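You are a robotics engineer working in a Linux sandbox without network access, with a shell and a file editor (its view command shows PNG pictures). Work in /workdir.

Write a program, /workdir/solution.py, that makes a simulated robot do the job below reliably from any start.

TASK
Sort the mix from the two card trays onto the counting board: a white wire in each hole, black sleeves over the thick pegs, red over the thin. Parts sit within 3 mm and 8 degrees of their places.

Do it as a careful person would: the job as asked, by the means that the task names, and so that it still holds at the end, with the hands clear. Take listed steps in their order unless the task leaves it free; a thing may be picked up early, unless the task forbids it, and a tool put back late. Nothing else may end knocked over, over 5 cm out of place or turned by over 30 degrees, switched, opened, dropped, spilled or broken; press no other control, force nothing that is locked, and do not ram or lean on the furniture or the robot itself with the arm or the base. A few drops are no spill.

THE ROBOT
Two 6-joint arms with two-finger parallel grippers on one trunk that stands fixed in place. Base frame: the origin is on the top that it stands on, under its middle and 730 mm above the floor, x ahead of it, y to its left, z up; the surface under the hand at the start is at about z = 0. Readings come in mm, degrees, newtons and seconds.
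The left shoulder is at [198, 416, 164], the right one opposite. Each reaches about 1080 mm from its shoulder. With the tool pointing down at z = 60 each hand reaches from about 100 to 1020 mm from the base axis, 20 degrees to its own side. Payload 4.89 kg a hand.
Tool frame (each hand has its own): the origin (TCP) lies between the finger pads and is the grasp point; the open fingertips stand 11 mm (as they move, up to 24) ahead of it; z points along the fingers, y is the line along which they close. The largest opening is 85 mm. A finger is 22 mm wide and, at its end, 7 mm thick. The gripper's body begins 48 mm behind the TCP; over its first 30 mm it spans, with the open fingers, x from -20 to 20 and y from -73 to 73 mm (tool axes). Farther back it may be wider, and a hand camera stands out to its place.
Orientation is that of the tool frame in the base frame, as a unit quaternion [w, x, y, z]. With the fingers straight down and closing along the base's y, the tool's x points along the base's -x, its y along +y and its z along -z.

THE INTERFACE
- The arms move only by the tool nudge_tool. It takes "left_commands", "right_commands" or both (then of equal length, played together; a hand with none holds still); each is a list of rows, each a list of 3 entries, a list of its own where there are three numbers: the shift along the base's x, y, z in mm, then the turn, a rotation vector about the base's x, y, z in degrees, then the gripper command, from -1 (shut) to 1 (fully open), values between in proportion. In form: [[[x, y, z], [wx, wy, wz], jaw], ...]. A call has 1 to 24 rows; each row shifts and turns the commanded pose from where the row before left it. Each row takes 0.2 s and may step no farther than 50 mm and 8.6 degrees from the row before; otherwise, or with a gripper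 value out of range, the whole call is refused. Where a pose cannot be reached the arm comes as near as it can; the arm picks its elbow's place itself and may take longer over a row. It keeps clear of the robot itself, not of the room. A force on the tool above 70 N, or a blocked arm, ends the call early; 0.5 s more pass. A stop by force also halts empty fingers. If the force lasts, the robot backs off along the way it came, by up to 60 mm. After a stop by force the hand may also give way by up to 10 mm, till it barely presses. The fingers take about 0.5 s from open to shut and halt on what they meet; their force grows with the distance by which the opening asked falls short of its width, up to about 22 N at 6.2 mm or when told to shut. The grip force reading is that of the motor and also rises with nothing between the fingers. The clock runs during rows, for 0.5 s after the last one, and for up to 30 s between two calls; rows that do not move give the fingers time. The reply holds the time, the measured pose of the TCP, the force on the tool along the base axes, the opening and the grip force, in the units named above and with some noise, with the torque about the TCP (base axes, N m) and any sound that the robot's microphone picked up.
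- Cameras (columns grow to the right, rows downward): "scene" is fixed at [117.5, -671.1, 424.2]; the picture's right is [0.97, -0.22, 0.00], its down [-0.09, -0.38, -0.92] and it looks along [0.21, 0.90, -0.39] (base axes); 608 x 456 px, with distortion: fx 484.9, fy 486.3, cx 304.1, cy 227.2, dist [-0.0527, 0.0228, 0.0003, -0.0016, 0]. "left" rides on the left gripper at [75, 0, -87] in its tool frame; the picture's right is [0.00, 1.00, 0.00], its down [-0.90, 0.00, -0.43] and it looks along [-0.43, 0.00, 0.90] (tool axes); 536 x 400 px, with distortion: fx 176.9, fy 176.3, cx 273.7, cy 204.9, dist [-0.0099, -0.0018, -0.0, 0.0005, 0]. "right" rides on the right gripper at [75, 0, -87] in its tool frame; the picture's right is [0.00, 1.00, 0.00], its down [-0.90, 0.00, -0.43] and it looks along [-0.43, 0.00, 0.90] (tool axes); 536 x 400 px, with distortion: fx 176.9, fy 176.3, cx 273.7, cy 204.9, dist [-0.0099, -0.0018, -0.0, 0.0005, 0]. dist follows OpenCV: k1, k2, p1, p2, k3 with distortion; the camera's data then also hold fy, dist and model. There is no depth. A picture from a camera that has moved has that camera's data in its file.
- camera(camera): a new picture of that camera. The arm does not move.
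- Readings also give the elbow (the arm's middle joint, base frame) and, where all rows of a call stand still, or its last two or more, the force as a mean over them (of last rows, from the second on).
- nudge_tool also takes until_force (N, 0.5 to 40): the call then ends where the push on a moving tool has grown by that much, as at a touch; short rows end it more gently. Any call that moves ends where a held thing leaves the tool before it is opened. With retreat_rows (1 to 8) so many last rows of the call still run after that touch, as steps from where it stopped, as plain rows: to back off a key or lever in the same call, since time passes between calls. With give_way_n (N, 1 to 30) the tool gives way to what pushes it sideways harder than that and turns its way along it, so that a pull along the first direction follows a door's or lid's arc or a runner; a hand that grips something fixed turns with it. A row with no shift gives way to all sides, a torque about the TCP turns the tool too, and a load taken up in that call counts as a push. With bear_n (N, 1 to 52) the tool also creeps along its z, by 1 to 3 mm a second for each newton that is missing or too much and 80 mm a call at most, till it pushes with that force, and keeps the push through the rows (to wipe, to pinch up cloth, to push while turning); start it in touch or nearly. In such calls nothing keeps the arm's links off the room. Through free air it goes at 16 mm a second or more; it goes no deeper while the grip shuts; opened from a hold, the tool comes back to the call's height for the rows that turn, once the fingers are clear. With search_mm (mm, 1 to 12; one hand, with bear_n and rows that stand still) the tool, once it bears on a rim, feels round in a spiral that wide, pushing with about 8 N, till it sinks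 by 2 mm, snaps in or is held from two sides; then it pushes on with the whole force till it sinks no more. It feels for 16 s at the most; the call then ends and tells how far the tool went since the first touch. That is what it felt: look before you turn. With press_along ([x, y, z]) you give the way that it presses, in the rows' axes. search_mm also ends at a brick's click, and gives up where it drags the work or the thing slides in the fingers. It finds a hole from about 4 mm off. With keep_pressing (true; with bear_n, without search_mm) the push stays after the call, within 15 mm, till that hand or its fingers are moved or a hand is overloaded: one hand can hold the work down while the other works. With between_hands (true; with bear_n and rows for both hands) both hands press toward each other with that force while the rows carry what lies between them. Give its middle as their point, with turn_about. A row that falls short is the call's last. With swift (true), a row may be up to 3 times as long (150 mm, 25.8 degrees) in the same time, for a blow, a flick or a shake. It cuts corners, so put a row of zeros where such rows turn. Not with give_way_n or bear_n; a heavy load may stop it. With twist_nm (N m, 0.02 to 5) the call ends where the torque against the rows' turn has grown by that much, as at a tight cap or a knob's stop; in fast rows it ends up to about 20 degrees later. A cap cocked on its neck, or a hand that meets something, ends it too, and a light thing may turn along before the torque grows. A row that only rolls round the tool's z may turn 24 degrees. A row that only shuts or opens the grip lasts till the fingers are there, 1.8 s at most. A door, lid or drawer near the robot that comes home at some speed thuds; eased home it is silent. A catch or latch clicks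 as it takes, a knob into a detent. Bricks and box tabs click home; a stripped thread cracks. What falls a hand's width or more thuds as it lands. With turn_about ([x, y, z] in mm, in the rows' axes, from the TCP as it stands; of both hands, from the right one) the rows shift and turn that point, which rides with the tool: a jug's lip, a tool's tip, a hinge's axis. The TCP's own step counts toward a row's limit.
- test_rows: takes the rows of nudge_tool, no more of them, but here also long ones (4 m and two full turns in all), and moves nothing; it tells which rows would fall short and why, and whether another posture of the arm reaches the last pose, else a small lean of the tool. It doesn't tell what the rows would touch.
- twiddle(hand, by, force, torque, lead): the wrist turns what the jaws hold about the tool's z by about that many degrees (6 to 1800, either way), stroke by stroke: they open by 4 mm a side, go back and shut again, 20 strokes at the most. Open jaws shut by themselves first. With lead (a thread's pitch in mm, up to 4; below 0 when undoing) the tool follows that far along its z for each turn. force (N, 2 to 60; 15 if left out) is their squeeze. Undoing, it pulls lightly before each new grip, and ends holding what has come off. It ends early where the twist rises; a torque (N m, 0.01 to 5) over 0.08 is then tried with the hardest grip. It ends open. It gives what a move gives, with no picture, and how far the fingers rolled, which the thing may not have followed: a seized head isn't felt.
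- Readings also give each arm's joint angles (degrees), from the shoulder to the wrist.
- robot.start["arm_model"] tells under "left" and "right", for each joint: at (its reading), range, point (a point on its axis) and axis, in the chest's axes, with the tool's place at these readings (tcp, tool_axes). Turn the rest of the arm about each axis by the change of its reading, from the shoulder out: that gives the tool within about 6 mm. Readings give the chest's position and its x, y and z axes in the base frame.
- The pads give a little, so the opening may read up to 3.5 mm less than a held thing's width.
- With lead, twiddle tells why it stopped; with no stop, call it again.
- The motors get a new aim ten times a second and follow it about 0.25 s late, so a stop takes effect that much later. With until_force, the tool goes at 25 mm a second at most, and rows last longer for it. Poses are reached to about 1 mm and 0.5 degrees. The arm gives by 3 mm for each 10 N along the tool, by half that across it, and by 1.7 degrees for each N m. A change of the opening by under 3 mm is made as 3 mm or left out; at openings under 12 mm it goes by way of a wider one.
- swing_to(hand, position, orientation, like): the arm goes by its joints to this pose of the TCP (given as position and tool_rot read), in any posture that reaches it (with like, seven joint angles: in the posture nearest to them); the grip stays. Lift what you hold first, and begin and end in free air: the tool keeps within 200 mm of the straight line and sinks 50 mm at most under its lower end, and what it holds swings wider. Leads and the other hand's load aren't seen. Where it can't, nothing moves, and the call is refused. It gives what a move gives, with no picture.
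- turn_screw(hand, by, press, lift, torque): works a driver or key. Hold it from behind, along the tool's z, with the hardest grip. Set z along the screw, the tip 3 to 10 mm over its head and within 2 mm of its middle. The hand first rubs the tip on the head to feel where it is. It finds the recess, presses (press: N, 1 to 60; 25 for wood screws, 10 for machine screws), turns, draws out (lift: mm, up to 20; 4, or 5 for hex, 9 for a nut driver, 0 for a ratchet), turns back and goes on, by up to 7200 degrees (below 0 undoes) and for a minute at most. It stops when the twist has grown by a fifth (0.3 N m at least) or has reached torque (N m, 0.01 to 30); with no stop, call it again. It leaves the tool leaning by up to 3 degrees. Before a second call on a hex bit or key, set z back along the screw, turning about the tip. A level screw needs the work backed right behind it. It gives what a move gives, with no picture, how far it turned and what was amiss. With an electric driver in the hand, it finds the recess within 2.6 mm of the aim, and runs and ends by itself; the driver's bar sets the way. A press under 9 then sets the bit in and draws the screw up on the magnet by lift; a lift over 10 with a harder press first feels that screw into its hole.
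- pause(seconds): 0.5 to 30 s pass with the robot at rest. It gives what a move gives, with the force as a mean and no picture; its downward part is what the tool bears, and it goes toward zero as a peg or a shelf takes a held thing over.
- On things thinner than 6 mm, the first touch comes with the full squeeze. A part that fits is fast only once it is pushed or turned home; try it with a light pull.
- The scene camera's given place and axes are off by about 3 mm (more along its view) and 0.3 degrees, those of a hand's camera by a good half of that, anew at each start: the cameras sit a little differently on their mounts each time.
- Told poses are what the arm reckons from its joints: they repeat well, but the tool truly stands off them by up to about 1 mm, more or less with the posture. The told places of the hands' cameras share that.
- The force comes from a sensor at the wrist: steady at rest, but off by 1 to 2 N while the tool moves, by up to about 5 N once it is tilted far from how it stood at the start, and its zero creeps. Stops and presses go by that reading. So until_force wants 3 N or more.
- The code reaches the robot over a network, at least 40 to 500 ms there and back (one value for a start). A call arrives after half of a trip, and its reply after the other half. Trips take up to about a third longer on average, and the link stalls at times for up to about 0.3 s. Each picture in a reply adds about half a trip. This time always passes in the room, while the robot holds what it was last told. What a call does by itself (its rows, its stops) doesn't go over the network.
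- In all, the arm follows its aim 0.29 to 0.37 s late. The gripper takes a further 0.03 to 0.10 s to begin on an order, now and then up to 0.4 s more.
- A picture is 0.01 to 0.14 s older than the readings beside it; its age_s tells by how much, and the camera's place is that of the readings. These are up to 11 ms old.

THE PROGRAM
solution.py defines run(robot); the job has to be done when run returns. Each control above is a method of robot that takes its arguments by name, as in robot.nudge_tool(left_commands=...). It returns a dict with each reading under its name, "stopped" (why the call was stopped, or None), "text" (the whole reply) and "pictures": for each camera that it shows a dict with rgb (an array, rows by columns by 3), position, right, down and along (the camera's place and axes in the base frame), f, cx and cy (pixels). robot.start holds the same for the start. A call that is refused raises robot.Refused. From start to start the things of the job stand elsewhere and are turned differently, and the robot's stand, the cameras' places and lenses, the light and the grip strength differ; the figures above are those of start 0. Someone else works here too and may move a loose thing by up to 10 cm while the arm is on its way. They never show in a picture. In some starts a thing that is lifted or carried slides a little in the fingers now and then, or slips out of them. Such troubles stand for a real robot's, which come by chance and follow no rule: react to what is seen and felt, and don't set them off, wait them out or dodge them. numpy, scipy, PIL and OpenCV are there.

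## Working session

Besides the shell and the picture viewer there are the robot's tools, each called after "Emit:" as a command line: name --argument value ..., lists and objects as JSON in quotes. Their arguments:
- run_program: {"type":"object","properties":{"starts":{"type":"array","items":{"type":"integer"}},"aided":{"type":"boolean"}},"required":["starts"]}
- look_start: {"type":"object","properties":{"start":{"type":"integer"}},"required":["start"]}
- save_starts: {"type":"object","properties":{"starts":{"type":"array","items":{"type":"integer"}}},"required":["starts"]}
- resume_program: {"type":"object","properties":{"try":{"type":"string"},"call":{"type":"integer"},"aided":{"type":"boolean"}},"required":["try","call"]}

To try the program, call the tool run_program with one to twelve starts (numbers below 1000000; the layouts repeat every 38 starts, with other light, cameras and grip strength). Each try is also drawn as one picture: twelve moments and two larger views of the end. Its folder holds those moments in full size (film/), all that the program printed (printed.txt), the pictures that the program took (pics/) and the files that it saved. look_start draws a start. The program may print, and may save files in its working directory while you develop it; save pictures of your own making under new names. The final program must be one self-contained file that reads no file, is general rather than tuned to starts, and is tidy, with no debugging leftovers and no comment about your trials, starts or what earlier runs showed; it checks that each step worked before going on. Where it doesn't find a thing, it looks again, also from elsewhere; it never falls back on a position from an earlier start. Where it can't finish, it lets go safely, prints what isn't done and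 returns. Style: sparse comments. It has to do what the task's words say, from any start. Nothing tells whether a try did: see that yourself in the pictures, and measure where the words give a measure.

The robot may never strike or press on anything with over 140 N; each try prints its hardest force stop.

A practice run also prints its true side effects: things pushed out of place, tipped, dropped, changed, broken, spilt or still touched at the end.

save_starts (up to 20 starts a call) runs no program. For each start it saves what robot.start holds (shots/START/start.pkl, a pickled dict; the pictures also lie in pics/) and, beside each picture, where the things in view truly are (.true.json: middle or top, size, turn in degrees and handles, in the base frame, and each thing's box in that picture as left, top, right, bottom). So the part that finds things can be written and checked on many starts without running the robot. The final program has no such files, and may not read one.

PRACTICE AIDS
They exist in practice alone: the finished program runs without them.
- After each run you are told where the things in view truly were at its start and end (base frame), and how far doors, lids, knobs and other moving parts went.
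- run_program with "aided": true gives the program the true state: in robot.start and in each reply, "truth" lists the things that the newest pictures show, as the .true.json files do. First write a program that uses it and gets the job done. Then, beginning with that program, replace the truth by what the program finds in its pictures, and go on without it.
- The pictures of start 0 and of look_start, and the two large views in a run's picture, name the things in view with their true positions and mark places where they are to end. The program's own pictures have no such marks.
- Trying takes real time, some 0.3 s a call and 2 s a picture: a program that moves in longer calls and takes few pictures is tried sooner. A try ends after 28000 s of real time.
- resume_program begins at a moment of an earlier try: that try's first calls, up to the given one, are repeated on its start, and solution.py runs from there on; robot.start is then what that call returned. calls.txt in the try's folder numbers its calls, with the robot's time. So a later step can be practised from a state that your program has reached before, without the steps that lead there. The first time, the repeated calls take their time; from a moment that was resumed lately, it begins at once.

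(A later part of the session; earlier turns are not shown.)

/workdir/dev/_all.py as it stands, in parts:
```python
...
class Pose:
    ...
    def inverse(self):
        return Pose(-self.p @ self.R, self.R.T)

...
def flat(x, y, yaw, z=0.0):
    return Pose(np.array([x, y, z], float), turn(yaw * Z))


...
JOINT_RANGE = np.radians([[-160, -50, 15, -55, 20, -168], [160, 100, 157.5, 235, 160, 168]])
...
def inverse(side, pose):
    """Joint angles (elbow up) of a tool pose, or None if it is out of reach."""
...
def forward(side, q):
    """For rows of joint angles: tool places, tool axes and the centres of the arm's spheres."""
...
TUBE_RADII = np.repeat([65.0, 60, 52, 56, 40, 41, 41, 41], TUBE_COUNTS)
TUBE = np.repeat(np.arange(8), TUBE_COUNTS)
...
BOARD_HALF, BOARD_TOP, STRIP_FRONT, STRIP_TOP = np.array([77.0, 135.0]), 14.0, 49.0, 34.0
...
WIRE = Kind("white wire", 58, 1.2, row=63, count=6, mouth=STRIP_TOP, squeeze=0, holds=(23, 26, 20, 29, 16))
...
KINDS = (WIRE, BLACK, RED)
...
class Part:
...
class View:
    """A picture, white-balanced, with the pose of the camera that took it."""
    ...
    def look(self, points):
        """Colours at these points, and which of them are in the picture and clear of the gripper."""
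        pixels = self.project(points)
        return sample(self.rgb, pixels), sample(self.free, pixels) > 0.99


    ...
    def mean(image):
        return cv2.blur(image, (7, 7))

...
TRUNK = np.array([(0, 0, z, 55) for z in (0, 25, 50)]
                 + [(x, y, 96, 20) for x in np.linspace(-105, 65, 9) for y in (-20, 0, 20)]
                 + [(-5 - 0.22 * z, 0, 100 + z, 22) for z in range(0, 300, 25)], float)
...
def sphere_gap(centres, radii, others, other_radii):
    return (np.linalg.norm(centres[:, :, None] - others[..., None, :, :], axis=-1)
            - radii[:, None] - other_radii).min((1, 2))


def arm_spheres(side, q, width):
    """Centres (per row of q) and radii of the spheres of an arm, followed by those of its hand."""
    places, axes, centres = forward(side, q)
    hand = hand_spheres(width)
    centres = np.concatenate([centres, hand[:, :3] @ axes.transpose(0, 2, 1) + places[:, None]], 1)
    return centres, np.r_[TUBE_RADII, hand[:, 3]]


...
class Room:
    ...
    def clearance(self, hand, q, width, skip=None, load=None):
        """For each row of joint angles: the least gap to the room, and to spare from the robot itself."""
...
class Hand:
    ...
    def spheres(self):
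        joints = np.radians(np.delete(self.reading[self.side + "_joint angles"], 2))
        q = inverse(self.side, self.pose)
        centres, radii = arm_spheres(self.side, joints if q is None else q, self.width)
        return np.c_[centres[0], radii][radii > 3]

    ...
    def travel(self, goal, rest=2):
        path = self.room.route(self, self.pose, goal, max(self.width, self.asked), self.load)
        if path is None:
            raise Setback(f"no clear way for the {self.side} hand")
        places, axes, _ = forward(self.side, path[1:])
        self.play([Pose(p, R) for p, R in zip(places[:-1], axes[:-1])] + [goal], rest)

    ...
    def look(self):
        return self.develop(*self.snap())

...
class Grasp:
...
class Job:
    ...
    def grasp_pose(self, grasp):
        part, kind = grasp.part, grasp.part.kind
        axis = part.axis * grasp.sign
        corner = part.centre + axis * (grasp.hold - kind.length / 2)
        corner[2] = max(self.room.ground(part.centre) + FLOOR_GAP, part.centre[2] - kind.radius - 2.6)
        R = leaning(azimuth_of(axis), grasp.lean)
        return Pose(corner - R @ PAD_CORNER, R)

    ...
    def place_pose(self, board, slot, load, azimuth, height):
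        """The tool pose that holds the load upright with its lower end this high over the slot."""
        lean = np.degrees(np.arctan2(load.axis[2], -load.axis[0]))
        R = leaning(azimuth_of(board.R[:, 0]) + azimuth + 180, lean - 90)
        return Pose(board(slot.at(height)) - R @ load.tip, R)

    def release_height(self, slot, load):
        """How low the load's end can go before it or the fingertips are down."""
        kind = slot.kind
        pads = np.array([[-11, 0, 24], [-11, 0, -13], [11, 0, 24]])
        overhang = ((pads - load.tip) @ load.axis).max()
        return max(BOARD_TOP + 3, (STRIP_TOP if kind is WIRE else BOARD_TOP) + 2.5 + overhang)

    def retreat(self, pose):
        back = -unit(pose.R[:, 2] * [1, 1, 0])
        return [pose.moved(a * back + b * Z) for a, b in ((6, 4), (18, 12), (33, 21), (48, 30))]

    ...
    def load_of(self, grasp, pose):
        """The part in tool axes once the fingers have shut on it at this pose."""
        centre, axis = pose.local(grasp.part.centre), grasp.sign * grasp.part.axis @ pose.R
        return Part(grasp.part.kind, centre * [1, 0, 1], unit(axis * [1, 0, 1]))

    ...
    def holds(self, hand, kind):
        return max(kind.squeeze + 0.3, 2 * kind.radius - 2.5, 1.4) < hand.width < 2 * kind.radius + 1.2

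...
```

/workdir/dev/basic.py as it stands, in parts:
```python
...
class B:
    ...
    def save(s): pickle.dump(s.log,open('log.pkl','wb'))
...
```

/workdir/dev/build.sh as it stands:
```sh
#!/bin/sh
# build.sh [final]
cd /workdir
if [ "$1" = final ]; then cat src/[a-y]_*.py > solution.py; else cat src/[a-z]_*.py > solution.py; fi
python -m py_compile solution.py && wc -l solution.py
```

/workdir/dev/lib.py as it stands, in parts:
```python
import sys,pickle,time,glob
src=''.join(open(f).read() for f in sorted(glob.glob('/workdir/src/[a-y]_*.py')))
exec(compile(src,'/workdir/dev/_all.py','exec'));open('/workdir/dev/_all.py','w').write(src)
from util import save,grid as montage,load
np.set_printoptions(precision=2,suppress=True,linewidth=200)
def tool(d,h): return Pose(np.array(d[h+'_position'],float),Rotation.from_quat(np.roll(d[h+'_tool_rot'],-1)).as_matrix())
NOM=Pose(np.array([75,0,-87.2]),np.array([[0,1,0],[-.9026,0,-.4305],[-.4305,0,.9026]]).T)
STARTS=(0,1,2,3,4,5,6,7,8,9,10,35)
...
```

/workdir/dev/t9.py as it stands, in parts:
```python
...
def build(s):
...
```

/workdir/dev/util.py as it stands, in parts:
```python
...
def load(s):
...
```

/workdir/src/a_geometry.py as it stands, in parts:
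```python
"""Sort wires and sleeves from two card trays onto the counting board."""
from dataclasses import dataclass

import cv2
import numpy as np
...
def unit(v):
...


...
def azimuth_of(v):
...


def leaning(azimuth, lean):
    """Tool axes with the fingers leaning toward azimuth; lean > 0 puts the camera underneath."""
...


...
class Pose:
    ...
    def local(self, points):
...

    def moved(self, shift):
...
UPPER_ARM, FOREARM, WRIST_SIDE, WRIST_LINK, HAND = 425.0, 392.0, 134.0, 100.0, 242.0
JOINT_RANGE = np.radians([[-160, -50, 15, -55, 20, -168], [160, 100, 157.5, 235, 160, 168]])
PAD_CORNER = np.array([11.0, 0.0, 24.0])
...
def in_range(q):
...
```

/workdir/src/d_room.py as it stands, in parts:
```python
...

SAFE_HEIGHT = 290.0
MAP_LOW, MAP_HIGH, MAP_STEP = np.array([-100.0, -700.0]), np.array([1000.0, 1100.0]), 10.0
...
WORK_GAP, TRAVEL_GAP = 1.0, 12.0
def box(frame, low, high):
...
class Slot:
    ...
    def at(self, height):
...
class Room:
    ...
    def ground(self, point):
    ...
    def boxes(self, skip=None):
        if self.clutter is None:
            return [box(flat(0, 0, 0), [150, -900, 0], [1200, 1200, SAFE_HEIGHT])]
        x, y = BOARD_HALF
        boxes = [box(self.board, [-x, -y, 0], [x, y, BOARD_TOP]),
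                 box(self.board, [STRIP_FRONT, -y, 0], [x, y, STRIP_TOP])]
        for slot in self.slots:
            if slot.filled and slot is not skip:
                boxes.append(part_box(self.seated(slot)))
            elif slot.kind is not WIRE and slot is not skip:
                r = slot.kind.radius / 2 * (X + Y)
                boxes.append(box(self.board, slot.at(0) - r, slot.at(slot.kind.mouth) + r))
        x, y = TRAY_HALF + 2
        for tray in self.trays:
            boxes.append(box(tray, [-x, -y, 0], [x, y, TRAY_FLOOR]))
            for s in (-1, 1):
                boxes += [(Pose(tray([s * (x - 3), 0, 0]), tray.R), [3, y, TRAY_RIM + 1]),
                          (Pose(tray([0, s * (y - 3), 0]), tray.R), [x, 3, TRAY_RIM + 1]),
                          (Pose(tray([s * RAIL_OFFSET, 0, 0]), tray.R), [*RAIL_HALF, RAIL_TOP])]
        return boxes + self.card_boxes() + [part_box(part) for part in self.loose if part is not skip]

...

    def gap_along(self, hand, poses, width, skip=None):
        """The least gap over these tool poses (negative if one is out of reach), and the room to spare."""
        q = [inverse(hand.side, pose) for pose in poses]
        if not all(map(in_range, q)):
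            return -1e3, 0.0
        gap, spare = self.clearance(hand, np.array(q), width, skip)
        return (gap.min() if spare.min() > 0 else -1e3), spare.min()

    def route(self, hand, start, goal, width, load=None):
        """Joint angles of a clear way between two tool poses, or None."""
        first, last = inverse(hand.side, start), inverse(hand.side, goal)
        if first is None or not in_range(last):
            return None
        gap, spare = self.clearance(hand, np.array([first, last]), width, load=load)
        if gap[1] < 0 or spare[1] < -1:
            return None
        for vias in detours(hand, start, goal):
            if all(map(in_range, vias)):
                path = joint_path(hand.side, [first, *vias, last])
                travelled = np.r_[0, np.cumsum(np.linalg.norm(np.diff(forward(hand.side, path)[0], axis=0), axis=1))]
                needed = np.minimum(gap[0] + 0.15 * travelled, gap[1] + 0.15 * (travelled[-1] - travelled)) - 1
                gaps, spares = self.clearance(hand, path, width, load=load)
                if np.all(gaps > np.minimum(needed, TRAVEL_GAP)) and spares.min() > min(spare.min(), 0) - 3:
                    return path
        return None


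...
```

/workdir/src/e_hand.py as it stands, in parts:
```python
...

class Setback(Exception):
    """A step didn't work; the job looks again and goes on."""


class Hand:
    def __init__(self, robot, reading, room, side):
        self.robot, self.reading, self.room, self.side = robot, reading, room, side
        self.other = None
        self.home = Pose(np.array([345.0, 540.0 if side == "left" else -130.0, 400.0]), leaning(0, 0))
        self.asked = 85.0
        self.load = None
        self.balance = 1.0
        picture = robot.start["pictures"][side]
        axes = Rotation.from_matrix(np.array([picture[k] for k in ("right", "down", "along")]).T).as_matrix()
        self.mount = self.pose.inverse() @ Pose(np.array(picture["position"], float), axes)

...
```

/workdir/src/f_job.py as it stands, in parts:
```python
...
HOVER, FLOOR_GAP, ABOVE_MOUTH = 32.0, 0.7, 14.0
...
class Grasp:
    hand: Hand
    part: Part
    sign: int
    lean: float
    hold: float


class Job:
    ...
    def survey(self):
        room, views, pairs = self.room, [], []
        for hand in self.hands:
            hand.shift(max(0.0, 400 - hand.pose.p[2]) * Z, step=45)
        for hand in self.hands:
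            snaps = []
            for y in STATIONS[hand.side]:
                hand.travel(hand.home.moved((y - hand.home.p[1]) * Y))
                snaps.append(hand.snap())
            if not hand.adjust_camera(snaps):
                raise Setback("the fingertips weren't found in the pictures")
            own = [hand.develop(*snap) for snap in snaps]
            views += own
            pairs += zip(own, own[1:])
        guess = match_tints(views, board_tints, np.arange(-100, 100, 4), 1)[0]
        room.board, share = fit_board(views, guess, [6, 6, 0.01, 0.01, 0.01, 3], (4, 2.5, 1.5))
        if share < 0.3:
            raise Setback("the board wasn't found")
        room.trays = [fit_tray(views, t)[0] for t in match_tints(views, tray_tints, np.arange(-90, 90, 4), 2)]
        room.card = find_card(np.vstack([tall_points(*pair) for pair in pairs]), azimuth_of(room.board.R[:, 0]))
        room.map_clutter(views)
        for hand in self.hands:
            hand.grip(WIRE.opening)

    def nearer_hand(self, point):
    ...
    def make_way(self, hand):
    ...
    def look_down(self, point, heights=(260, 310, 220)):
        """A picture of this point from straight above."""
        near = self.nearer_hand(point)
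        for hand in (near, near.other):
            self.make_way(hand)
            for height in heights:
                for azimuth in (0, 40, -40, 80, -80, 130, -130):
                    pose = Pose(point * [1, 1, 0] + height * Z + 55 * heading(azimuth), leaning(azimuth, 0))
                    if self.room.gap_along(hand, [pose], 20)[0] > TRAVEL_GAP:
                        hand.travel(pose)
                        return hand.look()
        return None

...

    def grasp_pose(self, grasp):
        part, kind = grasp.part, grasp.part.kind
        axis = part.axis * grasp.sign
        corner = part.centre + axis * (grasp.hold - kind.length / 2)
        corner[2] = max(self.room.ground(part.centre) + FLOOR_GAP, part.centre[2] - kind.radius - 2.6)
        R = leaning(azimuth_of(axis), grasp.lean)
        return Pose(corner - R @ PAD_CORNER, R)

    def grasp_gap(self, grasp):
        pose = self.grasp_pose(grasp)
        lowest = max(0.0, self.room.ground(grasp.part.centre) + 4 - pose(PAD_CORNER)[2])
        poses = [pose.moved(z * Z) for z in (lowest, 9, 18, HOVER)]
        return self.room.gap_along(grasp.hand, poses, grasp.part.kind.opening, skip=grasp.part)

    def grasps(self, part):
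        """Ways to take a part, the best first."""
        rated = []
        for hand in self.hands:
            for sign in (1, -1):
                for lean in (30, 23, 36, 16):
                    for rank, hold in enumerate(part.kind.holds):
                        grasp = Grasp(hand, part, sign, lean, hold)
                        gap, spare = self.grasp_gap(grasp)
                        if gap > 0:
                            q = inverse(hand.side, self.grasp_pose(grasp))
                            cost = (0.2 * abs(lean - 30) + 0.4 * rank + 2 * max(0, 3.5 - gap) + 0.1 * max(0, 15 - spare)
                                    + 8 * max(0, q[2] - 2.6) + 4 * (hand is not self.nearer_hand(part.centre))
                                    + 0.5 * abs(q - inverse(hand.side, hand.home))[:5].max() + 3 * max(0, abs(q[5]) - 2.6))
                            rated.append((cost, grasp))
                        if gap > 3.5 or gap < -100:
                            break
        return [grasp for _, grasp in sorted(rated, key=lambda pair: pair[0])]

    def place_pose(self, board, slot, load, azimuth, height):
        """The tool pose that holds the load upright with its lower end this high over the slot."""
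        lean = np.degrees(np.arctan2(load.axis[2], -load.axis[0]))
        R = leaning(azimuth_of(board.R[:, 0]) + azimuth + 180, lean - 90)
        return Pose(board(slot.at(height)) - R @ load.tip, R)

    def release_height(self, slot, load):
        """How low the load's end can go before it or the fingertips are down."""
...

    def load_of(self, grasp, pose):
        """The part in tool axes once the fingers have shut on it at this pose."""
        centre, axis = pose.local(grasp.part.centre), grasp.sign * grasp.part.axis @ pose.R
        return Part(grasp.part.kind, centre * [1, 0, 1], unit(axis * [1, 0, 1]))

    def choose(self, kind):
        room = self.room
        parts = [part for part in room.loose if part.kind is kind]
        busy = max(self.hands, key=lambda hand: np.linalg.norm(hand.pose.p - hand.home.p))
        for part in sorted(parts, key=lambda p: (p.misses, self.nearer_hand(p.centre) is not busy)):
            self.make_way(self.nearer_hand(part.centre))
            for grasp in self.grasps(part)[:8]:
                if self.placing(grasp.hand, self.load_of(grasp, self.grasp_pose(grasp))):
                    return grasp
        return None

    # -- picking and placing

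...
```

View /workdir/v/card.png

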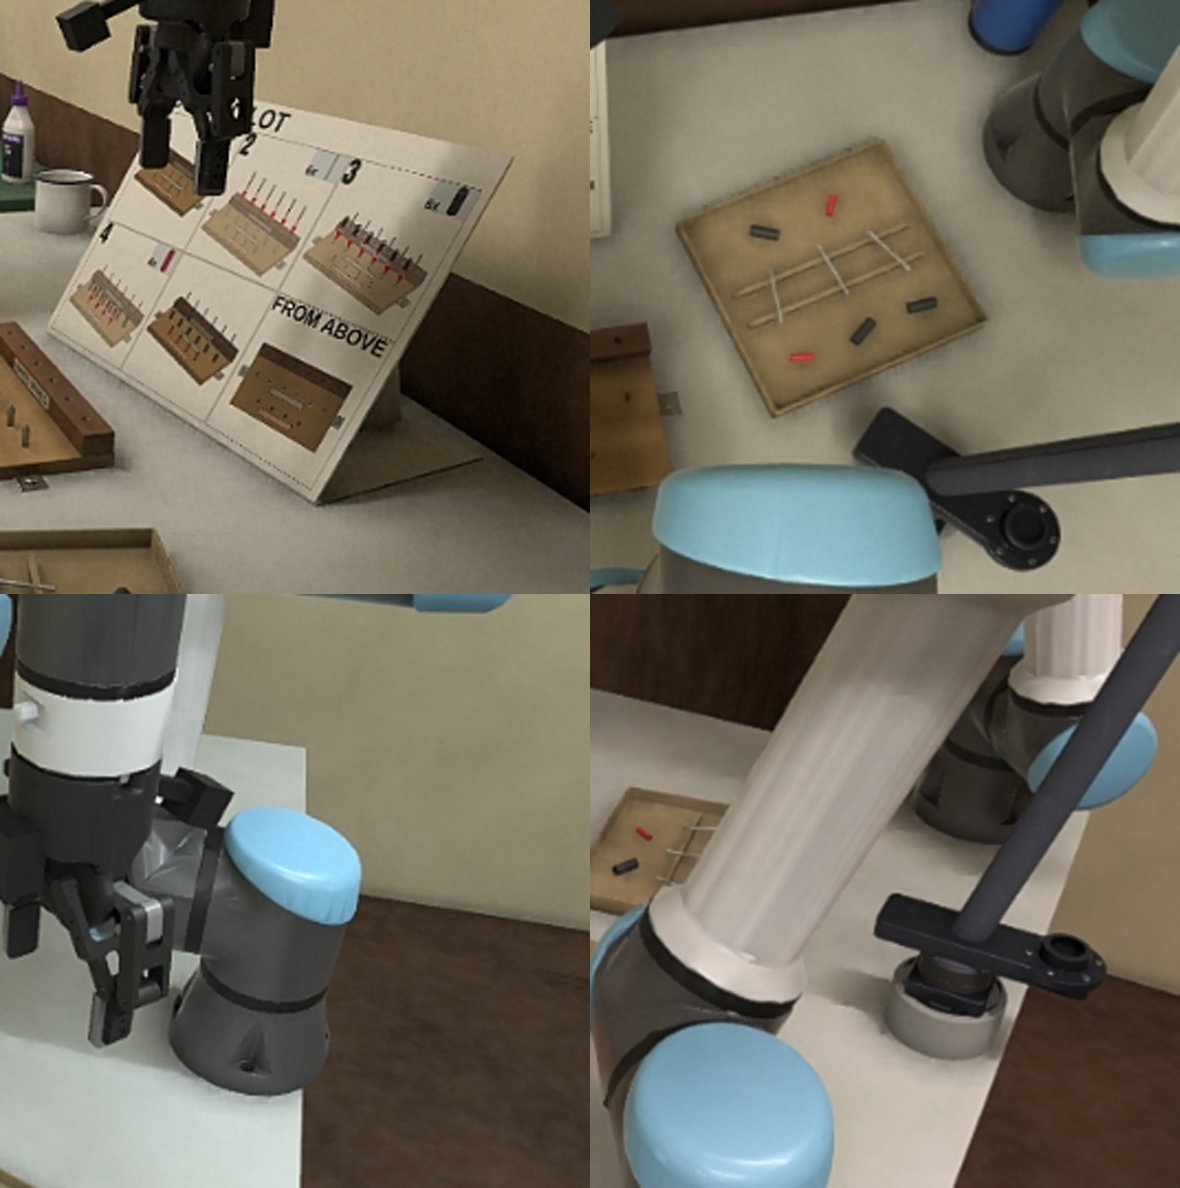

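```bash
cd /workdir/dev; cat > t10.py <<'E'
from t9 import *
def why(room,hand,poses,width,skip):
    q=[inverse(hand.side,p) for p in poses]
    if any(x is None for x in q): return '   .'
    q=np.array(q);bad=((q<JOINT_RANGE[0])|(q>JOINT_RANGE[1])).any(0)
    if bad.any(): return ('  q'+''.join(str(i+1) for i in np.where(bad)[0]))[-4:]
    gap,spare=room.clearance(hand,q,width,skip)
    if spare.min()<0:
        centres, radii = arm_spheres(hand.side, q, width)
        tube = np.r_[TUBE, np.full(len(radii) - len(TUBE), 8)]
        coarse = radii > 3
        far, grip = coarse & (tube > 5), coarse & (tube == 8)
        O=hand.other.spheres()
        own = [sphere_gap(centres[:, far], radii[far], centres[:, tube < 3], radii[tube < 3]) - 36,
               sphere_gap(centres[:, grip], radii[grip], centres[:, tube == 4], radii[tube == 4]) - 30,
               sphere_gap(centres[:, coarse], radii[coarse], TRUNK[:, :3], TRUNK[:, 3]) - 30,
               sphere_gap(centres[:, coarse], radii[coarse], O[:9, :3], O[:9, 3]) - 30,
               sphere_gap(centres[:, coarse], radii[coarse], O[9:, :3], O[9:, 3]) - 30]
        own=np.min(own,1)
        return f'{"ufTBO"[own.argmin()]}{-own.min():.0f}'.rjust(4)
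    return f'{gap.min():4.1f}' if gap.min()>-9.9 else f'{gap.min():4.0f}'
if __name__=='__main__':
  lean=int(sys.argv[1]);AZ=range(-130,131,10)
  for s in (0,6):
    job=build(s);room=job.room;room.loose0=room.loose;room.loose=[]
    for kind in KINDS:
      S=[s for s in room.slots if s.kind is kind]
      for s_ in S: s_.filled=True
      for hand in job.hands:
        part=Part(kind,np.array([300,0,(12 if kind is WIRE else 4)+kind.radius]),X);g=Grasp(hand,part,1,lean,kind.holds[0]);room.trays,T=[flat(300,0,0)],room.trays;load=job.load_of(g,job.grasp_pose(g));room.trays=T
        for slot in (S[0],S[len(S)//2],S[-1]):
            o=[]
            for az in AZ:
                top,low=kind.mouth+29,job.release_height(slot,load)+3
                poses=[job.place_pose(room.board,slot,load,az,h) for h in np.linspace(top,low+2,3)]
                o.append(why(room,hand,poses+job.retreat(poses[-1]),kind.opening,slot))
            print(s,kind.name[:3],hand.side[0],f'{slot.y:5.0f}',' '.join(o))
    print(' '*13,' '.join(f'{a:4d}' for a in AZ))
E
python t10.py 37
```

```text
0 whi l  -105 -1.3 -2.2 -8.2 -3.2 -1.8 -3.2 -8.2   q3   q3  q34 q346   q6  7.7  7.7  7.7  7.7  7.7  7.7  f10  f16  f16   f8   O1  7.7  7.7  7.7  7.7
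0 whi l    21 -1.3 -2.2 -8.2 -3.2  4.2 -3.2 -8.2   q3   q3   q3    .  q34 q346 q346  7.7  7.7  7.7  3.1 -1.3  f10  f16  f16  f10 -3.2 -8.2 -2.2 -1.3
0 whi l   105  7.7  7.7  7.7  7.7  7.7  7.7  7.7  7.7   q3   q3 q234    .    .    . q346  q34  7.7  3.1 -1.3 -2.2  f10  f16  f16  f10 -8.2 -2.2 -1.3
0 whi r  -105    .    .    .    . -1.8 -3.2   f6  f15  f16  O32  O35  O14  7.7  7.7  7.7  7.7   q6   q6   q6  7.7  7.7  7.7  7.7  7.7  7.7  7.7  7.7
0 whi r    21    .    .    .    .    .    .    .    .  f17  O49  O69  O79  O81  O48   O3  7.7  7.7   q6   q6   q6 -8.2 -3.2 -1.8 -3.2 -8.2 -2.2 -1.3
0 whi r   105    .    .    .    .    .    .    .    .    .    .  O64 O100 O100  O95  O74  O30  7.7   q6   q6   q6 -8.2 -3.2 -1.8 -3.2 -8.2 -2.2 -1.3
0 bla l  -105 -8.3 -9.8  -14  -10 -1.5  2.0   q3   q3  q34  q34 q346 q346 11.6 11.6 11.6 11.6 11.6   f5  f15  f16  f13   f2 11.6 11.6 11.6  4.3 -5.0
0 bla l    21 -8.3 -9.8  -14  -10 -1.5  2.0   q3   q3  q23    .    .    . q346  q34  q34  9.1  5.5  1.6   f4  f15  f16  f14   f6  -10  -14 -9.8 -8.3
0 bla l   105 -5.0  4.3 11.6 11.6 11.6 11.6 11.6   q3   q3    .    .    .    .    . q346  q34   q3  1.6 -1.4   f4  f15  f16  f15   f7  -14 -9.8 -8.3
0 bla r  -105 -8.3   q3  -14  -10 -1.5  2.0   B0  B36  B62  O81  O59  O21   T1  T18  T27  T18 11.6   q6   q6 11.6 11.6 11.6 11.6 11.6 11.6  4.3 -5.0
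0 bla r    21    .    .    .    .    .    .    .   q3  O52  O96 O114 O112  O95  O53  O12  T13  T15   q6   q6   q6 -0.7  2.0 -1.5  -10  -14 -9.8 -8.3
0 bla r   105    .    .    .    .    .    .    .    .    .   q3 O100 O111 O110 B114  O90  B51  B19  1.6   q6   q6   q6  2.0 -1.5  -10  -14 -9.8 -8.3
0 red l   -63 -5.0  1.8  2.0  3.3  6.2   q3   q3    .    .    .    . q346  q34  8.6  8.6  8.6  8.6  f10  f16  f16  f11   f0  7.6  3.3  3.1  6.2  3.4
0 red l    21 -4.9  1.8  2.0  3.3  6.2   q3   q3  q23    .    .    .    .    .  q34  q34   q3  8.6  6.3  f13  f16  f16  f10  6.2  3.3  2.0  1.8 -5.0
0 red l    63  3.4  6.2  3.1  3.3  7.6   q3   q3  q23    .    .    .    .    .    .  q34  q34   q3  6.3   f8  f16  f16  f14   f6  3.3  2.0  1.8 -5.0
0 red r   -63    .    .    .   q3  6.2  B10  B45  B79 O103 O110  O81  O46  O13  T33  T51  T53  T42   q6   q6   q6  8.6  8.6  7.6  3.3  3.1  6.2  3.4
0 red r    21    .    .    .    .    .    .    .  O53  O90 O117 B126 O115  O86  O55  O21  T32  T46  T36   q6   q6  2.0  3.5  6.2  3.3  2.0  1.8 -5.0
0 red r    63    .    .    .    .    .    .    .    .  O68 O111 O110 B121 O107  O88  O60  B32  T29  T34   q6   q6   q6  3.5  6.2  3.3  2.0  1.8 -5.0
              -130 -120 -110 -100  -90  -80  -70  -60  -50  -40  -30  -20  -10    0   10   20   30   40   50   60   70   80   90  100  110  120  130
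6 whi l  -105 -0.9 -2.3 -8.3 -3.5 -1.9 -3.5 -8.3 -2.3 -0.9   q3   q3  q34  q34 q346 q346  7.7  7.7   T1  T26  T19  T13  f13  f17  f15   f6  7.7   O6
6 whi l    21 -0.9 -2.3 -8.3 -3.5  3.8 -3.5 -8.3 -2.3 -0.9  2.9   q3   q3   q3  q34  q34 q346 q346  2.9 -0.9 -2.3 -8.3 -3.5   f7  f16  f17  f12   f1
6 whi l   105  7.7  7.7  7.7  7.7  7.7  7.7  7.7  7.7  7.7  7.7  7.7  7.7   q3   q3  q34  q34 q346 q346 -0.9 -2.3 -8.3 -3.5 -1.9   f5  f15  f17  f13
6 whi r  -105 -0.9 -2.3 -8.3 -3.5 -1.9 -3.5 -8.3 -2.3 -0.9   B6  B38  O71  O94  O68  O27   f5  T33  T36  T27  T14  7.7  7.7   q6   q6   q3   q3  7.7
6 whi r    21 -0.9 -2.3    .    .    .    .    .    .    .  2.9  7.7   f6  B33  O59  O88  O79  O38  2.9   T4   T9   T4   q6   q6   q6 -8.3 -2.3 -0.9
6 whi r   105    .    .    .    .    .    .    .    .    .    .    .    .  f16  O21  O42  O59  O60  O34 -0.9 -2.3 -8.3   q6   q6   q6 -8.3 -2.3 -0.9
6 bla l  -105 -8.3 -9.8  -14  -10 -1.5  2.2  0.3 -1.6   q3   q3  q23    .    .    . q346  q34   q3 11.6  T32  T60  T39  T22  f16  f13   f3  4.0 -4.9
6 bla l    21 -8.3 -9.8  -14  -10 -1.5  2.2  0.3 -1.6 -0.6  3.0   q3   q3    .    .    .    . q346  q34   q3 -1.6  0.3  2.2   f9  f16  f16  f12   f1
6 bla l   105 -4.9  4.0 11.6 11.6 11.6 11.6 11.6 11.6 11.6 11.6 11.6   q3   q3  q23    .    .    . q346  q34 -1.6  0.3  2.2 -1.5   f5  f15  f16  f14
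6 bla r  -105 -8.3 -9.8  -14  -10 -1.5  2.2  0.3 -1.6  B19  B54  B84 O109  O98  O68  O33  f11  T42  T71  T66  T60  T32  T17   q6   q6 11.6  4.0 -4.9
6 bla r    21 -8.3 -9.8    .    .    .    .    .    .    .    .   B3  B35  O67 O101 O119  O98  O60  O25  T19  T37  T37  T25   q6   q6  -14 -9.8 -8.3
6 bla r   105    .    .    .    .    .    .    .    .    .    .    .    .  f14  O48  O83  O99 O115  O77  O34 -1.6  0.3  2.2   q6   q6  -14 -9.8 -8.3
6 red l   -63 -4.9  1.6  2.3  3.3  6.5  3.3  2.3  1.6   q3   q3  q23    .    .    .    . q346  q34   q3  8.6  T17  T45  T26  f16  f15   f7  6.5  2.1
6 red l    21 -4.6  1.6  2.3  3.3  6.5  3.3  2.3  1.6  3.4   q3   q3  q23    .    .    .    .    .  q34  q34   q3  2.3  3.3  f11  f16  f16  f11   f1
6 red l    63  2.1  6.5  3.9  3.4  6.5  8.6  8.6  8.6  8.6  8.6   q3   q3  q23    .    .    .    . q346  q34   q3  2.3  3.3   f2  f14  f16  f16   f9
6 red r   -63 -4.9  1.6  2.3  3.3  6.5  3.3  2.3  B13  B33  B63  B95 B125 O116  O93  O64  O39  O10  T32  T71  T76  T68  T60  T40   q6   q6  6.5  2.1
6 red r    21 -4.6  1.6    .    .    .    .    .    .    .    .    .  O50  O85 O115 B121 O109  O82  O54  O21  T35  T54  T49   q6   q6   q6  1.6 -4.9
6 red r    63  2.1    .    .    .    .    .    .    .    .    .    .    .  O56  O93 O118 B126 O116  O83  O49  O14  T31  T33   q6   q6   q6  1.6 -4.9
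              -130 -120 -110 -100  -90  -80  -70  -60  -50  -40  -30  -20  -10    0   10   20   30   40   50   60   70   80   90  100  110  120  130
```

```bash
cd /workdir; python - <<'E'
import re
s=open('src/f_job.py').read()
a=s.index('    def grasp_pose(self, grasp):');b=s.index('    def load_of(self')
s=s[:a]+'''    def grasp_pose(self, grasp):
        part, kind = grasp.part, grasp.part.kind
        axis = part.axis * grasp.sign
        corner = part.centre + axis * (grasp.hold - kind.length / 2)
        corner[2] = max(self.room.ground(part.centre) + FLOOR_GAP, part.centre[2] - kind.radius - 2.6)
        R = leaning(azimuth_of(axis) + grasp.twist, grasp.lean)
        return Pose(corner - R @ PAD_CORNER, R)

    def grasp_gap(self, grasp):
        pose = self.grasp_pose(grasp)
        lowest = max(0.0, self.room.ground(grasp.part.centre) + 4 - pose(PAD_CORNER)[2])
        poses = [pose.moved(z * Z) for z in (lowest, 9, 18, HOVER)]
        return self.room.gap_along(grasp.hand, poses, grasp.part.kind.opening, skip=grasp.part)

    def grasps(self, part):
        """Ways to take a part, the best first."""
        rated = []
        for hand, sign, lean in product(self.hands, (1, -1), (34, 39, 28, 22)):
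            for twist in (0, 8, -8, 15, -15):
                for rank, hold in enumerate(part.kind.holds):
                    grasp = Grasp(hand, part, sign, lean, twist, hold)
                    gap, strain = self.grasp_gap(grasp)
                    if gap > 0:
                        rated.append((0.2 * abs(lean - 34) + 0.2 * abs(twist) + 0.4 * rank + 2 * max(0, 3.5 - gap)
                                      + strain + 3 * (hand is not self.nearer_hand(part.centre)), grasp))
                    if gap > 3.5 or gap < -100:
                        break
                if gap > 3.5:
                    break
        return [grasp for _, grasp in sorted(rated, key=lambda pair: pair[0])]

    def place_pose(self, board, slot, load, azimuth, height):
        """The tool pose that holds the load upright with its lower end this high over the slot."""
        lean = np.degrees(np.arctan2(load.axis[2], -load.axis[0]))
        R = leaning(azimuth_of(board.R[:, 0]) + azimuth + 180, lean - 90)
        return Pose(board(slot.at(height)) - R @ load.tip, R)

    def release_height(self, slot, load):
        """How low the load's end can go before it or the fingertips are nearly down."""
        pads = np.array([[-11, 0, 24], [-11, 0, -13], [11, 0, 24]])
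        overhang = ((pads - load.tip) @ load.axis).max()
        return max(BOARD_TOP + 5.5, (STRIP_TOP if slot.kind is WIRE else BOARD_TOP) + 3 + overhang)

    def retreat(self, pose):
        back = -unit(pose.R[:, 2] * [1, 1, 0])
        return [pose.moved(a * back + b * Z) for a, b in ((6, 4), (18, 12), (33, 21), (48, 30))]

    def placing(self, hand, load):
        """The slot for a load and the direction from which the hand comes to it, or None."""
        room, kind = self.room, load.kind
        slots = [slot for slot in room.slots if slot.kind is kind and not slot.filled]
        slots = slots[::-1] if hand.side == "left" else slots
        share = max(1, sum(p.kind is kind and self.nearer_hand(p.centre) is hand for p in room.loose)
                    + (hand.load is not None))
        # Each hand fills its share of a row from the middle outward, so that it needn't reach over parts.
        for slot in sorted(slots[:share][::-1] + slots[share:], key=lambda slot: slot.misses):
            rated = []
            heights = np.linspace(kind.mouth + ABOVE_MOUTH + 15, self.release_height(slot, load), 3)
            for azimuth in range(-130, 131, 5):
                poses = [self.place_pose(room.board, slot, load, azimuth, h) for h in heights]
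                gap, strain = room.gap_along(hand, poses + self.retreat(poses[-1]), kind.opening, skip=slot)
                if gap > WORK_GAP:
                    rated.append((abs(azimuth) / 60 + max(0, 5 - gap) + strain, azimuth))
            if rated:
                return slot, min(rated)[1]
        return None

'''+s[b:]
s=s.replace('''    lean: float
    hold: float''','''    lean: float
    twist: float
    hold: float''')
s=s.replace('''        centre, axis = pose.local(grasp.part.centre), grasp.sign * grasp.part.axis @ pose.R
        return Part(grasp.part.kind, centre * [1, 0, 1], unit(axis * [1, 0, 1]))''','''        centre, axis = pose.local(grasp.part.centre), grasp.sign * grasp.part.axis @ pose.R
        offset = grasp.part.kind.length / 2 - grasp.hold
        aligned = unit(axis * [1, 0, 1])
        return Part(grasp.part.kind, (centre + offset * (aligned - axis)) * [1, 0, 1], aligned)''')
s=s.replace("> TRAVEL_GAP:\n                        hand.travel(pose)","> TRAVEL_GAP:\n                        hand.travel(pose)")
open('src/f_job.py','w').write(s)
s=open('src/d_room.py').read()
a=s.index('    def gap_along');b=s.index('    def route')
s=s[:a]+'''    def gap_along(self, hand, poses, width, skip=None):
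        """The least gap over these tool poses (far below 0 if out of reach), and how strained the arm is there."""
        q = []
        for pose in poses:
            q.append(inverse(hand.side, pose))
            if not in_range(q[-1]):
                return -1e3, 0.0
        q = np.array(q)
        gap, spare = self.clearance(hand, q, width, skip)
        slack = np.degrees(np.minimum(q - JOINT_RANGE[0], JOINT_RANGE[1] - q).min(0))
        strain = 0.1 * max(0, 15 - spare.min()) + 0.15 * (np.array([10, 10, 10, 10, 25, 15]) - slack).clip(0).sum()
        return (gap.min() if spare.min() > 0 else -1e3), strain

'''+s[b:]
open('src/d_room.py','w').write(s)
s=open('src/a_geometry.py').read()
s=s.replace("from dataclasses import dataclass\n","from dataclasses import dataclass\nfrom itertools import product\n").replace("20, -168]","20, -171]").replace("160, 168]","160, 171]")
open('src/a_geometry.py','w').write(s)
s=open('dev/t9.py').read()
a=s.index("if __name__")
s=s[:a]+'''if __name__=='__main__':
  for s in eval(sys.argv[1]):
    job=build(s);room=job.room;o=[];t0=time.time();verbose=len(sys.argv)>2
    for kind in KINDS:
        while True:
            g=job.choose(kind)
            if g is None: break
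            part=g.part;tag=f'{kind.name[0]}{part.centre[:2].round().astype(int).tolist()}'
            pose=job.grasp_pose(g);ld=job.load_of(g,pose);pl=job.placing(g.hand,ld)
            r0=room.route(g.hand,g.hand.home,pose.moved(32*Z),kind.opening)
            room.loose.remove(part)
            a=pose.moved(40*Z);b=job.place_pose(room.board,pl[0],ld,pl[1],kind.mouth+29)
            r=room.route(g.hand,a,b,12,ld);pl[0].filled=True
            c=job.retreat(job.place_pose(room.board,pl[0],ld,pl[1],job.release_height(pl[0],ld)))[-1]
            r2=room.route(g.hand,c,g.hand.home,kind.opening)
            if r is None or r2 is None or r0 is None: o.append(tag+'NOROUTE'+''.join(str(i) for i,x in enumerate((r0,r,r2)) if x is None))
            if verbose: o.append(f'{tag}{g.hand.side[0]}{g.lean},{g.twist}>{pl[0].y:.0f},{pl[1]}({len(r) if r is not None else 0})')
        for part in [p for p in room.loose if p.kind is kind]:
            o.append(f'{kind.name[0]}{part.centre[:2].round().astype(int).tolist()}'+('NOPLACE' if job.grasps(part) else 'NONE'))
    print(s,len(room.trays),' '.join(o),round(time.time()-t0),flush=True)
'''
open('dev/t9.py','w').write(s)
E
cd dev; export OMP_NUM_THREADS=1 OPENBLAS_NUM_THREADS=1; python t9.py "[0]" v & python t9.py "[6]" v; wait
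```

```text
0 2 w[288, 544]l34,0>21,20(54) w[296, 480]l34,0>63,-95(20) w[311, 416]l34,-8>105,-85(20) w[311, -95]r34,0>-21,5(21) w[284, -220]NOROUTE01 w[284, -220]l34,0>-63,10(0) w[300, -160]r34,0>-105,70(43) b[374, 426]l34,0>21,35(24) b[352, 556]l34,0>63,-80(21) b[227, 503]l28,-15>105,-85(22) b[372, -130]r34,0>-21,75(23) b[220, -211]r34,0>-63,75(21) b[233, -144]r34,0>-105,70(20) r[239, 426]l34,0>21,30(47) r[365, 493]l34,0>63,35(22) r[248, -78]r34,0>-21,80(18) r[356, -207]r34,0>-63,80(33) 29
6 2 w[521, 489]l34,0>21,-70(20) w[466, 455]l34,0>63,-65(22) w[415, 414]l34,0>105,-65(18) w[208, -97]r34,0>-21,-35(16) w[142, -206]r34,0>-63,120(39) w[176, -154]r34,0>-105,75(22) b[450, 361]l28,0>21,-75(20) b[559, 436]l34,0>63,-70(19) b[458, 527]l34,0>105,-55(20) b[254, -150]NOROUTE0 b[254, -150]l34,0>-21,50(32) b[84, -177]l34,0>-63,45(21) b[118, -118]NOROUTE02 b[118, -118]l28,0>-105,125(26) r[393, 483]l34,0>21,-60(25) r[507, 398]l34,0>63,-55(23) r[154, -60]l34,0>-21,-90(31) r[214, -217]r34,0>-63,-90(20) 32
```

```bash
cd /workdir/dev; python - <<'E'
from lib import *
st,T=load(0)
p=st['pictures']['scene']
R=np.array([p['right'],p['down'],p['along']]).T;c=np.array(p['position'])
for u,v in ((606,332),(520,272),(385,163),(500,287),(440,290)):
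    d=R@[(u-p['cx'])/p['f'],(v-p['cy'])/p['f'],1];print(u,v,c-d*c[2]/d[2])
for s in (0,1,2,3,6,35):
    st,T=load(s);print(s,st['left_position'],st['right_position'],st['right_joint angles'])
E
```

```text
606 332 [ 691.15 -181.91    0.  ]
520 272 [684.06  13.49   0.  ]
385 163 [723.65 781.36   0.  ]
500 287 [615.61 -27.5    0.  ]
440 290 [508.74 -13.55   0.  ]
0 [207.5, 920.1, 332.3] [473.4, 34.5, 261.3] [35.1, 15.6, 0.0, 84.8, 100.4, 90.0, 35.1]
1 [207.0, 924.3, 263.8] [472.8, 42.5, 295.3] [35.8, 15.7, 0.0, 79.6, 95.3, 90.0, 35.8]
2 [318.9, 793.5, 315.3] [472.2, 45.7, 294.1] [36.0, 16.0, 0.0, 79.3, 95.3, 90.0, 36.1]
3 [408.3, 502.4, 320.1] [472.9, 45.2, 262.6] [36.0, 16.6, 0.0, 83.2, 99.8, 90.1, 36.0]
6 [492.6, 566.0, 248.2] [475.0, 3.9, 336.4] [32.5, 11.7, 0.0, 78.5, 90.2, 90.0, 32.5]
35 [385.6, 541.6, 290.9] [473.8, 29.8, 267.3] [34.7, 14.9, 0.0, 84.7, 99.7, 90.0, 34.7]
```

```bash
cd /workdir/dev; python - <<'E'
from lib import *
ims=[]
for s in (6,):
    L=pickle.load(open(f'/workdir/runs/009_start{s}/log.pkl','rb'))
    for i,d in enumerate(L):
        h=d['cam'];P=tool(d,h);q=inverse(h,P);C=forward(h,q)[2][0]
        print(i,h,P.p,np.degrees(q).round(),'max local x',(flat(334.5,160,-45).local(C)[:,0]+TUBE_RADII).max().round())
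        if h=='right': ims.append(d['pictures'][h]['rgb'])
    st,T=load(s);ims.append(st['pictures']['right']['rgb'])
ims=ims[:3]+ims[-1:]
save('wall',np.vstack([np.hstack(ims[:2]),np.hstack(ims[2:4])]))
E
```

```text
0 right [ 364.6 -100.2  399.9] [29. -9. 91. 82. 90. 29.] max local x 360.0
1 right [365.   60.4 399.9] [44.  9. 72. 81. 90. 44.] max local x 281.0
2 right [364.2 140.3 399.9] [49. 19. 59. 79. 90. 49.] max local x 281.0
3 left [365.7 539.7 399.5] [-46. -25. 102.  76.  90. -46.] max local x -160.0
4 left [364.4 379.6 400. ] [-18. -28. 103.  75.  90. -18.] max local x -88.0
5 left [520.1 445.3 290. ] [-20.  -6. 104.  98.  90. -20.] max local x -25.0
6 right [ 219.  -147.7  289.9] [ 35. -29. 120.  91.  90.  35.] max local x 303.0
```

View /workdir/v/wall.png

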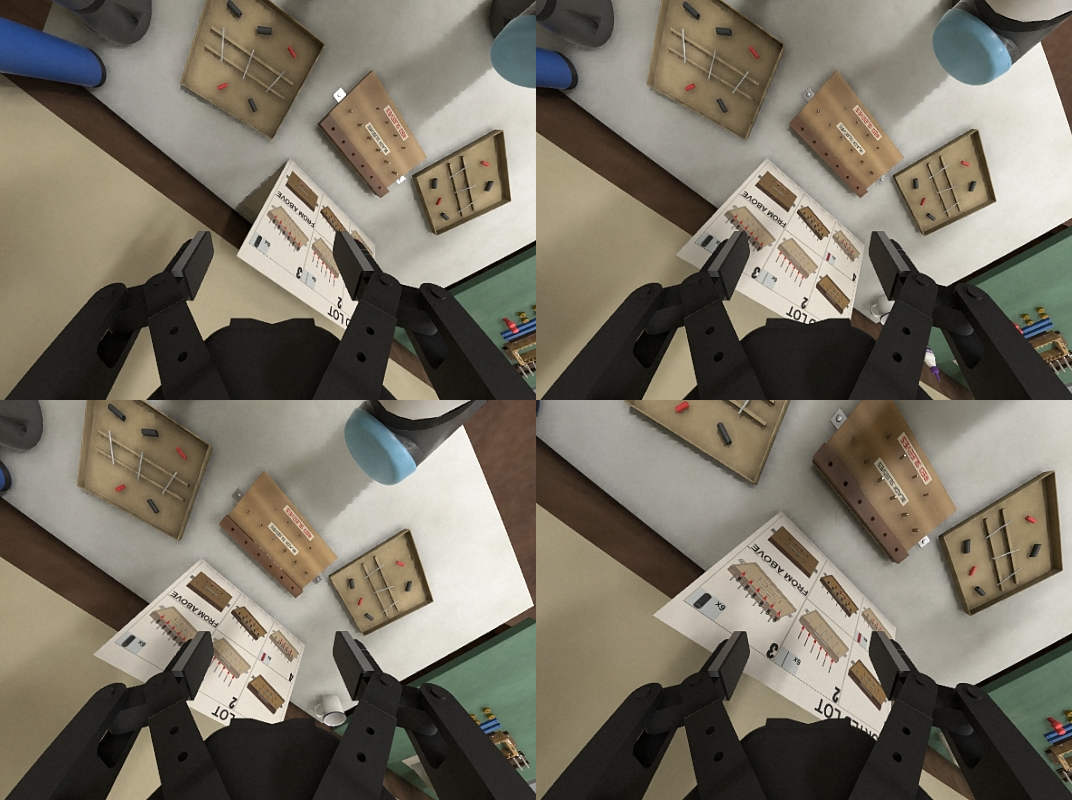

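```bash
cd /workdir/dev; python - <<'E'
from lib import *
B=flat(334.5,160,-45)
L=pickle.load(open(f'/workdir/runs/009_start6/log.pkl','rb'))
rays=[]
for i in (0,1,2):
    d=L[i];v=View(d['pictures']['right'],tool(d,'right')@NOM,85)
    # scan along local x on z=0 at several local y; print brightness transitions
    for y in (-250,-150):
        xs=np.arange(200,900,2.);P=B(np.c_[xs,np.full(len(xs),y),0*xs]);rgb,seen=v.look(P);g=rgb.mean(1)
        dg=np.diff(g)*seen[1:]*seen[:-1];a,b=dg.argmin(),dg.argmax();e=B.local(v.pose.p)
        print(i,y,'eye',e,'down',xs[a],'up',xs[b]);
        if y==-250: rays.append((e[0],e[2],xs[b]))
for a,b in ((0,1),(0,2)):
    (x1,z1,g1),(x2,z2,g2)=rays[a],rays[b]
    z=(g2-g1)/((x1-g1)/z1-(x2-g2)/z2);print('wall x',g1+(x1-g1)*z/z1,'z',z)
E
```

```text
0 -250 eye [ 152.49 -215.98  487.1 ] down 412.0 up 522.0
0 -150 eye [ 152.49 -215.98  487.1 ] down 412.0 up 418.0
1 -250 eye [  38.71 -101.4   487.25] down 414.0 up 566.0
1 -150 eye [  38.71 -101.4   487.25] down 414.0 up 566.0
2 -250 eye [-18.35 -45.72 487.1 ] down 414.0 up 586.0
2 -150 eye [-18.35 -45.72 487.1 ] down 748.0 up 638.0
wall x 418.8434660259782 z 135.98287131725058
wall x 421.2960194328721 z 132.7498695724235
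```

```bash
cd /workdir; python - <<'E'
s=open('src/e_hand.py').read()
s=s.replace('''Pose(np.array([345.0, 540.0 if side == "left" else -130.0, 400.0]), leaning(0, 0))''','''Pose(np.array(HOMES[side], float), leaning(0, 0))''')
s=s.replace('''class Setback''','''HOMES = {"left": (345, 540, 420), "right": (290, -250, 420)}


class Setback''')
open('src/e_hand.py','w').write(s)
s=open('src/f_job.py').read()
s=s.replace("hand.travel(hand.home.moved((y - hand.home.p[1]) * Y))","hand.travel(Pose(np.array([345.0, y, 400.0]), hand.home.R))")
s=s.replace("3 * (hand is not self.nearer_hand","8 * (hand is not self.nearer_hand")
s=s.replace('''            self.make_way(self.nearer_hand(part.centre))
            for grasp in self.grasps(part)[:8]:
                if self.placing(grasp.hand, self.load_of(grasp, self.grasp_pose(grasp))):
                    return grasp
''','''            self.make_way(self.nearer_hand(part.centre))
            for grasp in self.grasps(part)[:8]:
                hand, pose = grasp.hand, self.grasp_pose(grasp)
                if (self.placing(hand, self.load_of(grasp, pose))
                        and room.route(hand, hand.pose, pose.moved(HOVER * Z), kind.opening) is not None):
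                    return grasp
''')
open('src/f_job.py','w').write(s)
s=open('src/d_room.py').read()
s=s.replace('''                 box(self.board, [STRIP_FRONT, -y, 0], [x, y, STRIP_TOP])]''','''                 box(self.board, [STRIP_FRONT, -y, 0], [x, y, STRIP_TOP]),
                 box(self.board, [WALL, -2000, 0], [WALL + 500, 2000, 2000])]''')
s=s.replace("SAFE_HEIGHT = 290.0","SAFE_HEIGHT, WALL = 290.0, 395.0")
open('src/d_room.py','w').write(s)
E
cd dev; export OMP_NUM_THREADS=1 OPENBLAS_NUM_THREADS=1; (python t9.py "range(0,38,2)" >/tmp/a.txt &  python t9.py "range(1,38,2)" > /tmp/b.txt; wait) & cd ..; dev/build.sh
```

```text
1316 solution.py
```

Emit:
run_program --starts '[0]' --aided true

```text
start 0: the program ran to its end; ended at 3 s after 2 calls; force stops 0; side effects: none; picture: runs/011_start0/film.png
truly, at the start (base frame, mm): white wire offcut middle [288.0, 544.0, 13.0], turned -169.0 degrees; black rubber sleeve middle [352.0, 556.0, 10.0], turned -150.0 degrees; red plastic sleeve middle [365.0, 493.0, 8.0], turned -150.0 degrees; white wire offcut middle [296.0, 480.0, 13.0], turned 8.0 degrees; black rubber sleeve middle [374.0, 426.0, 10.0], turned -150.0 degrees; black rubber sleeve middle [227.0, 503.0, 10.0], turned -150.0 degrees; white wire offcut middle [311.0, 416.0, 13.0], turned -170.0 degrees; red plastic sleeve middle [239.0, 426.0, 8.0], turned -150.0 degrees; red plastic sleeve middle [248.0, -78.0, 8.0], turned 7.0 degrees; white wire offcut middle [311.0, -95.0, 13.0], turned 7.0 degrees; black rubber sleeve middle [372.0, -130.0, 10.0], turned 7.0 degrees; black rubber sleeve middle [233.0, -144.0, 10.0], turned 7.0 degrees; white wire offcut middle [300.0, -160.0, 13.0], turned 167.0 degrees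; red plastic sleeve middle [356.0, -207.0, 8.0], turned 7.0 degrees; white wire offcut middle [284.0, -220.0, 13.0], turned -10.0 degrees; black rubber sleeve middle [220.0, -211.0, 10.0], turned 7.0 degrees
truly, at the end (base frame, mm): white wire offcut middle [288.0, 544.0, 13.0], turned -169.0 degrees; black rubber sleeve middle [352.0, 556.0, 10.0], turned -150.0 degrees; red plastic sleeve middle [365.0, 493.0, 8.0], turned -150.0 degrees; white wire offcut middle [296.0, 480.0, 13.0], turned 8.0 degrees; black rubber sleeve middle [374.0, 426.0, 10.0], turned -150.0 degrees; black rubber sleeve middle [227.0, 503.0, 10.0], turned -150.0 degrees; white wire offcut middle [311.0, 416.0, 13.0], turned -170.0 degrees; red plastic sleeve middle [239.0, 426.0, 8.0], turned -150.0 degrees; red plastic sleeve middle [248.0, -78.0, 8.0], turned 7.0 degrees; white wire offcut middle [311.0, -95.0, 13.0], turned 7.0 degrees; black rubber sleeve middle [372.0, -130.0, 10.0], turned 7.0 degrees; black rubber sleeve middle [233.0, -144.0, 10.0], turned 7.0 degrees; white wire offcut middle [300.0, -160.0, 13.0], turned 167.0 degrees; red plastic sleeve middle [356.0, -207.0, 8.0], turned 7.0 degrees; white wire offcut middle [284.0, -220.0, 13.0], turned -10.0 degrees; black rubber sleeve middle [220.0, -211.0, 10.0], turned 7.0 degrees
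[2 3s] survey report failed AttributeError("'NoneType' object has no attribute 'p'")
Traceback (most recent call last):
  File "solution.py", line 1312, in run
    try: _run(_Spy(robot))
         ~~~~^^^^^^^^^^^^^
  File "solution.py", line 1200, in run
    job.work()
    ~~~~~~~~^^
  File "solution.py", line 1179, in work
    self.survey()
    ~~~~~~~~~~~^^
  File "solution.py", line 1269, in wrapped
    try: return fn(self, *a, **k)
                ~~^^^^^^^^^^^^^^^
  File "solution.py", line 934, in survey
    hand.travel(Pose(np.array([345.0, y, 400.0]), hand.home.R))
    ~~~~~~~~~~~^^^^^^^^^^^^^^^^^^^^^^^^^^^^^^^^^^^^^^^^^^^^^^^^
  File "solution.py", line 869, in travel
    raise Setback(f"no clear way for the {self.side} hand")
<run_path>.Setback: no clear way for the left hand

real 1 cpu 0
```

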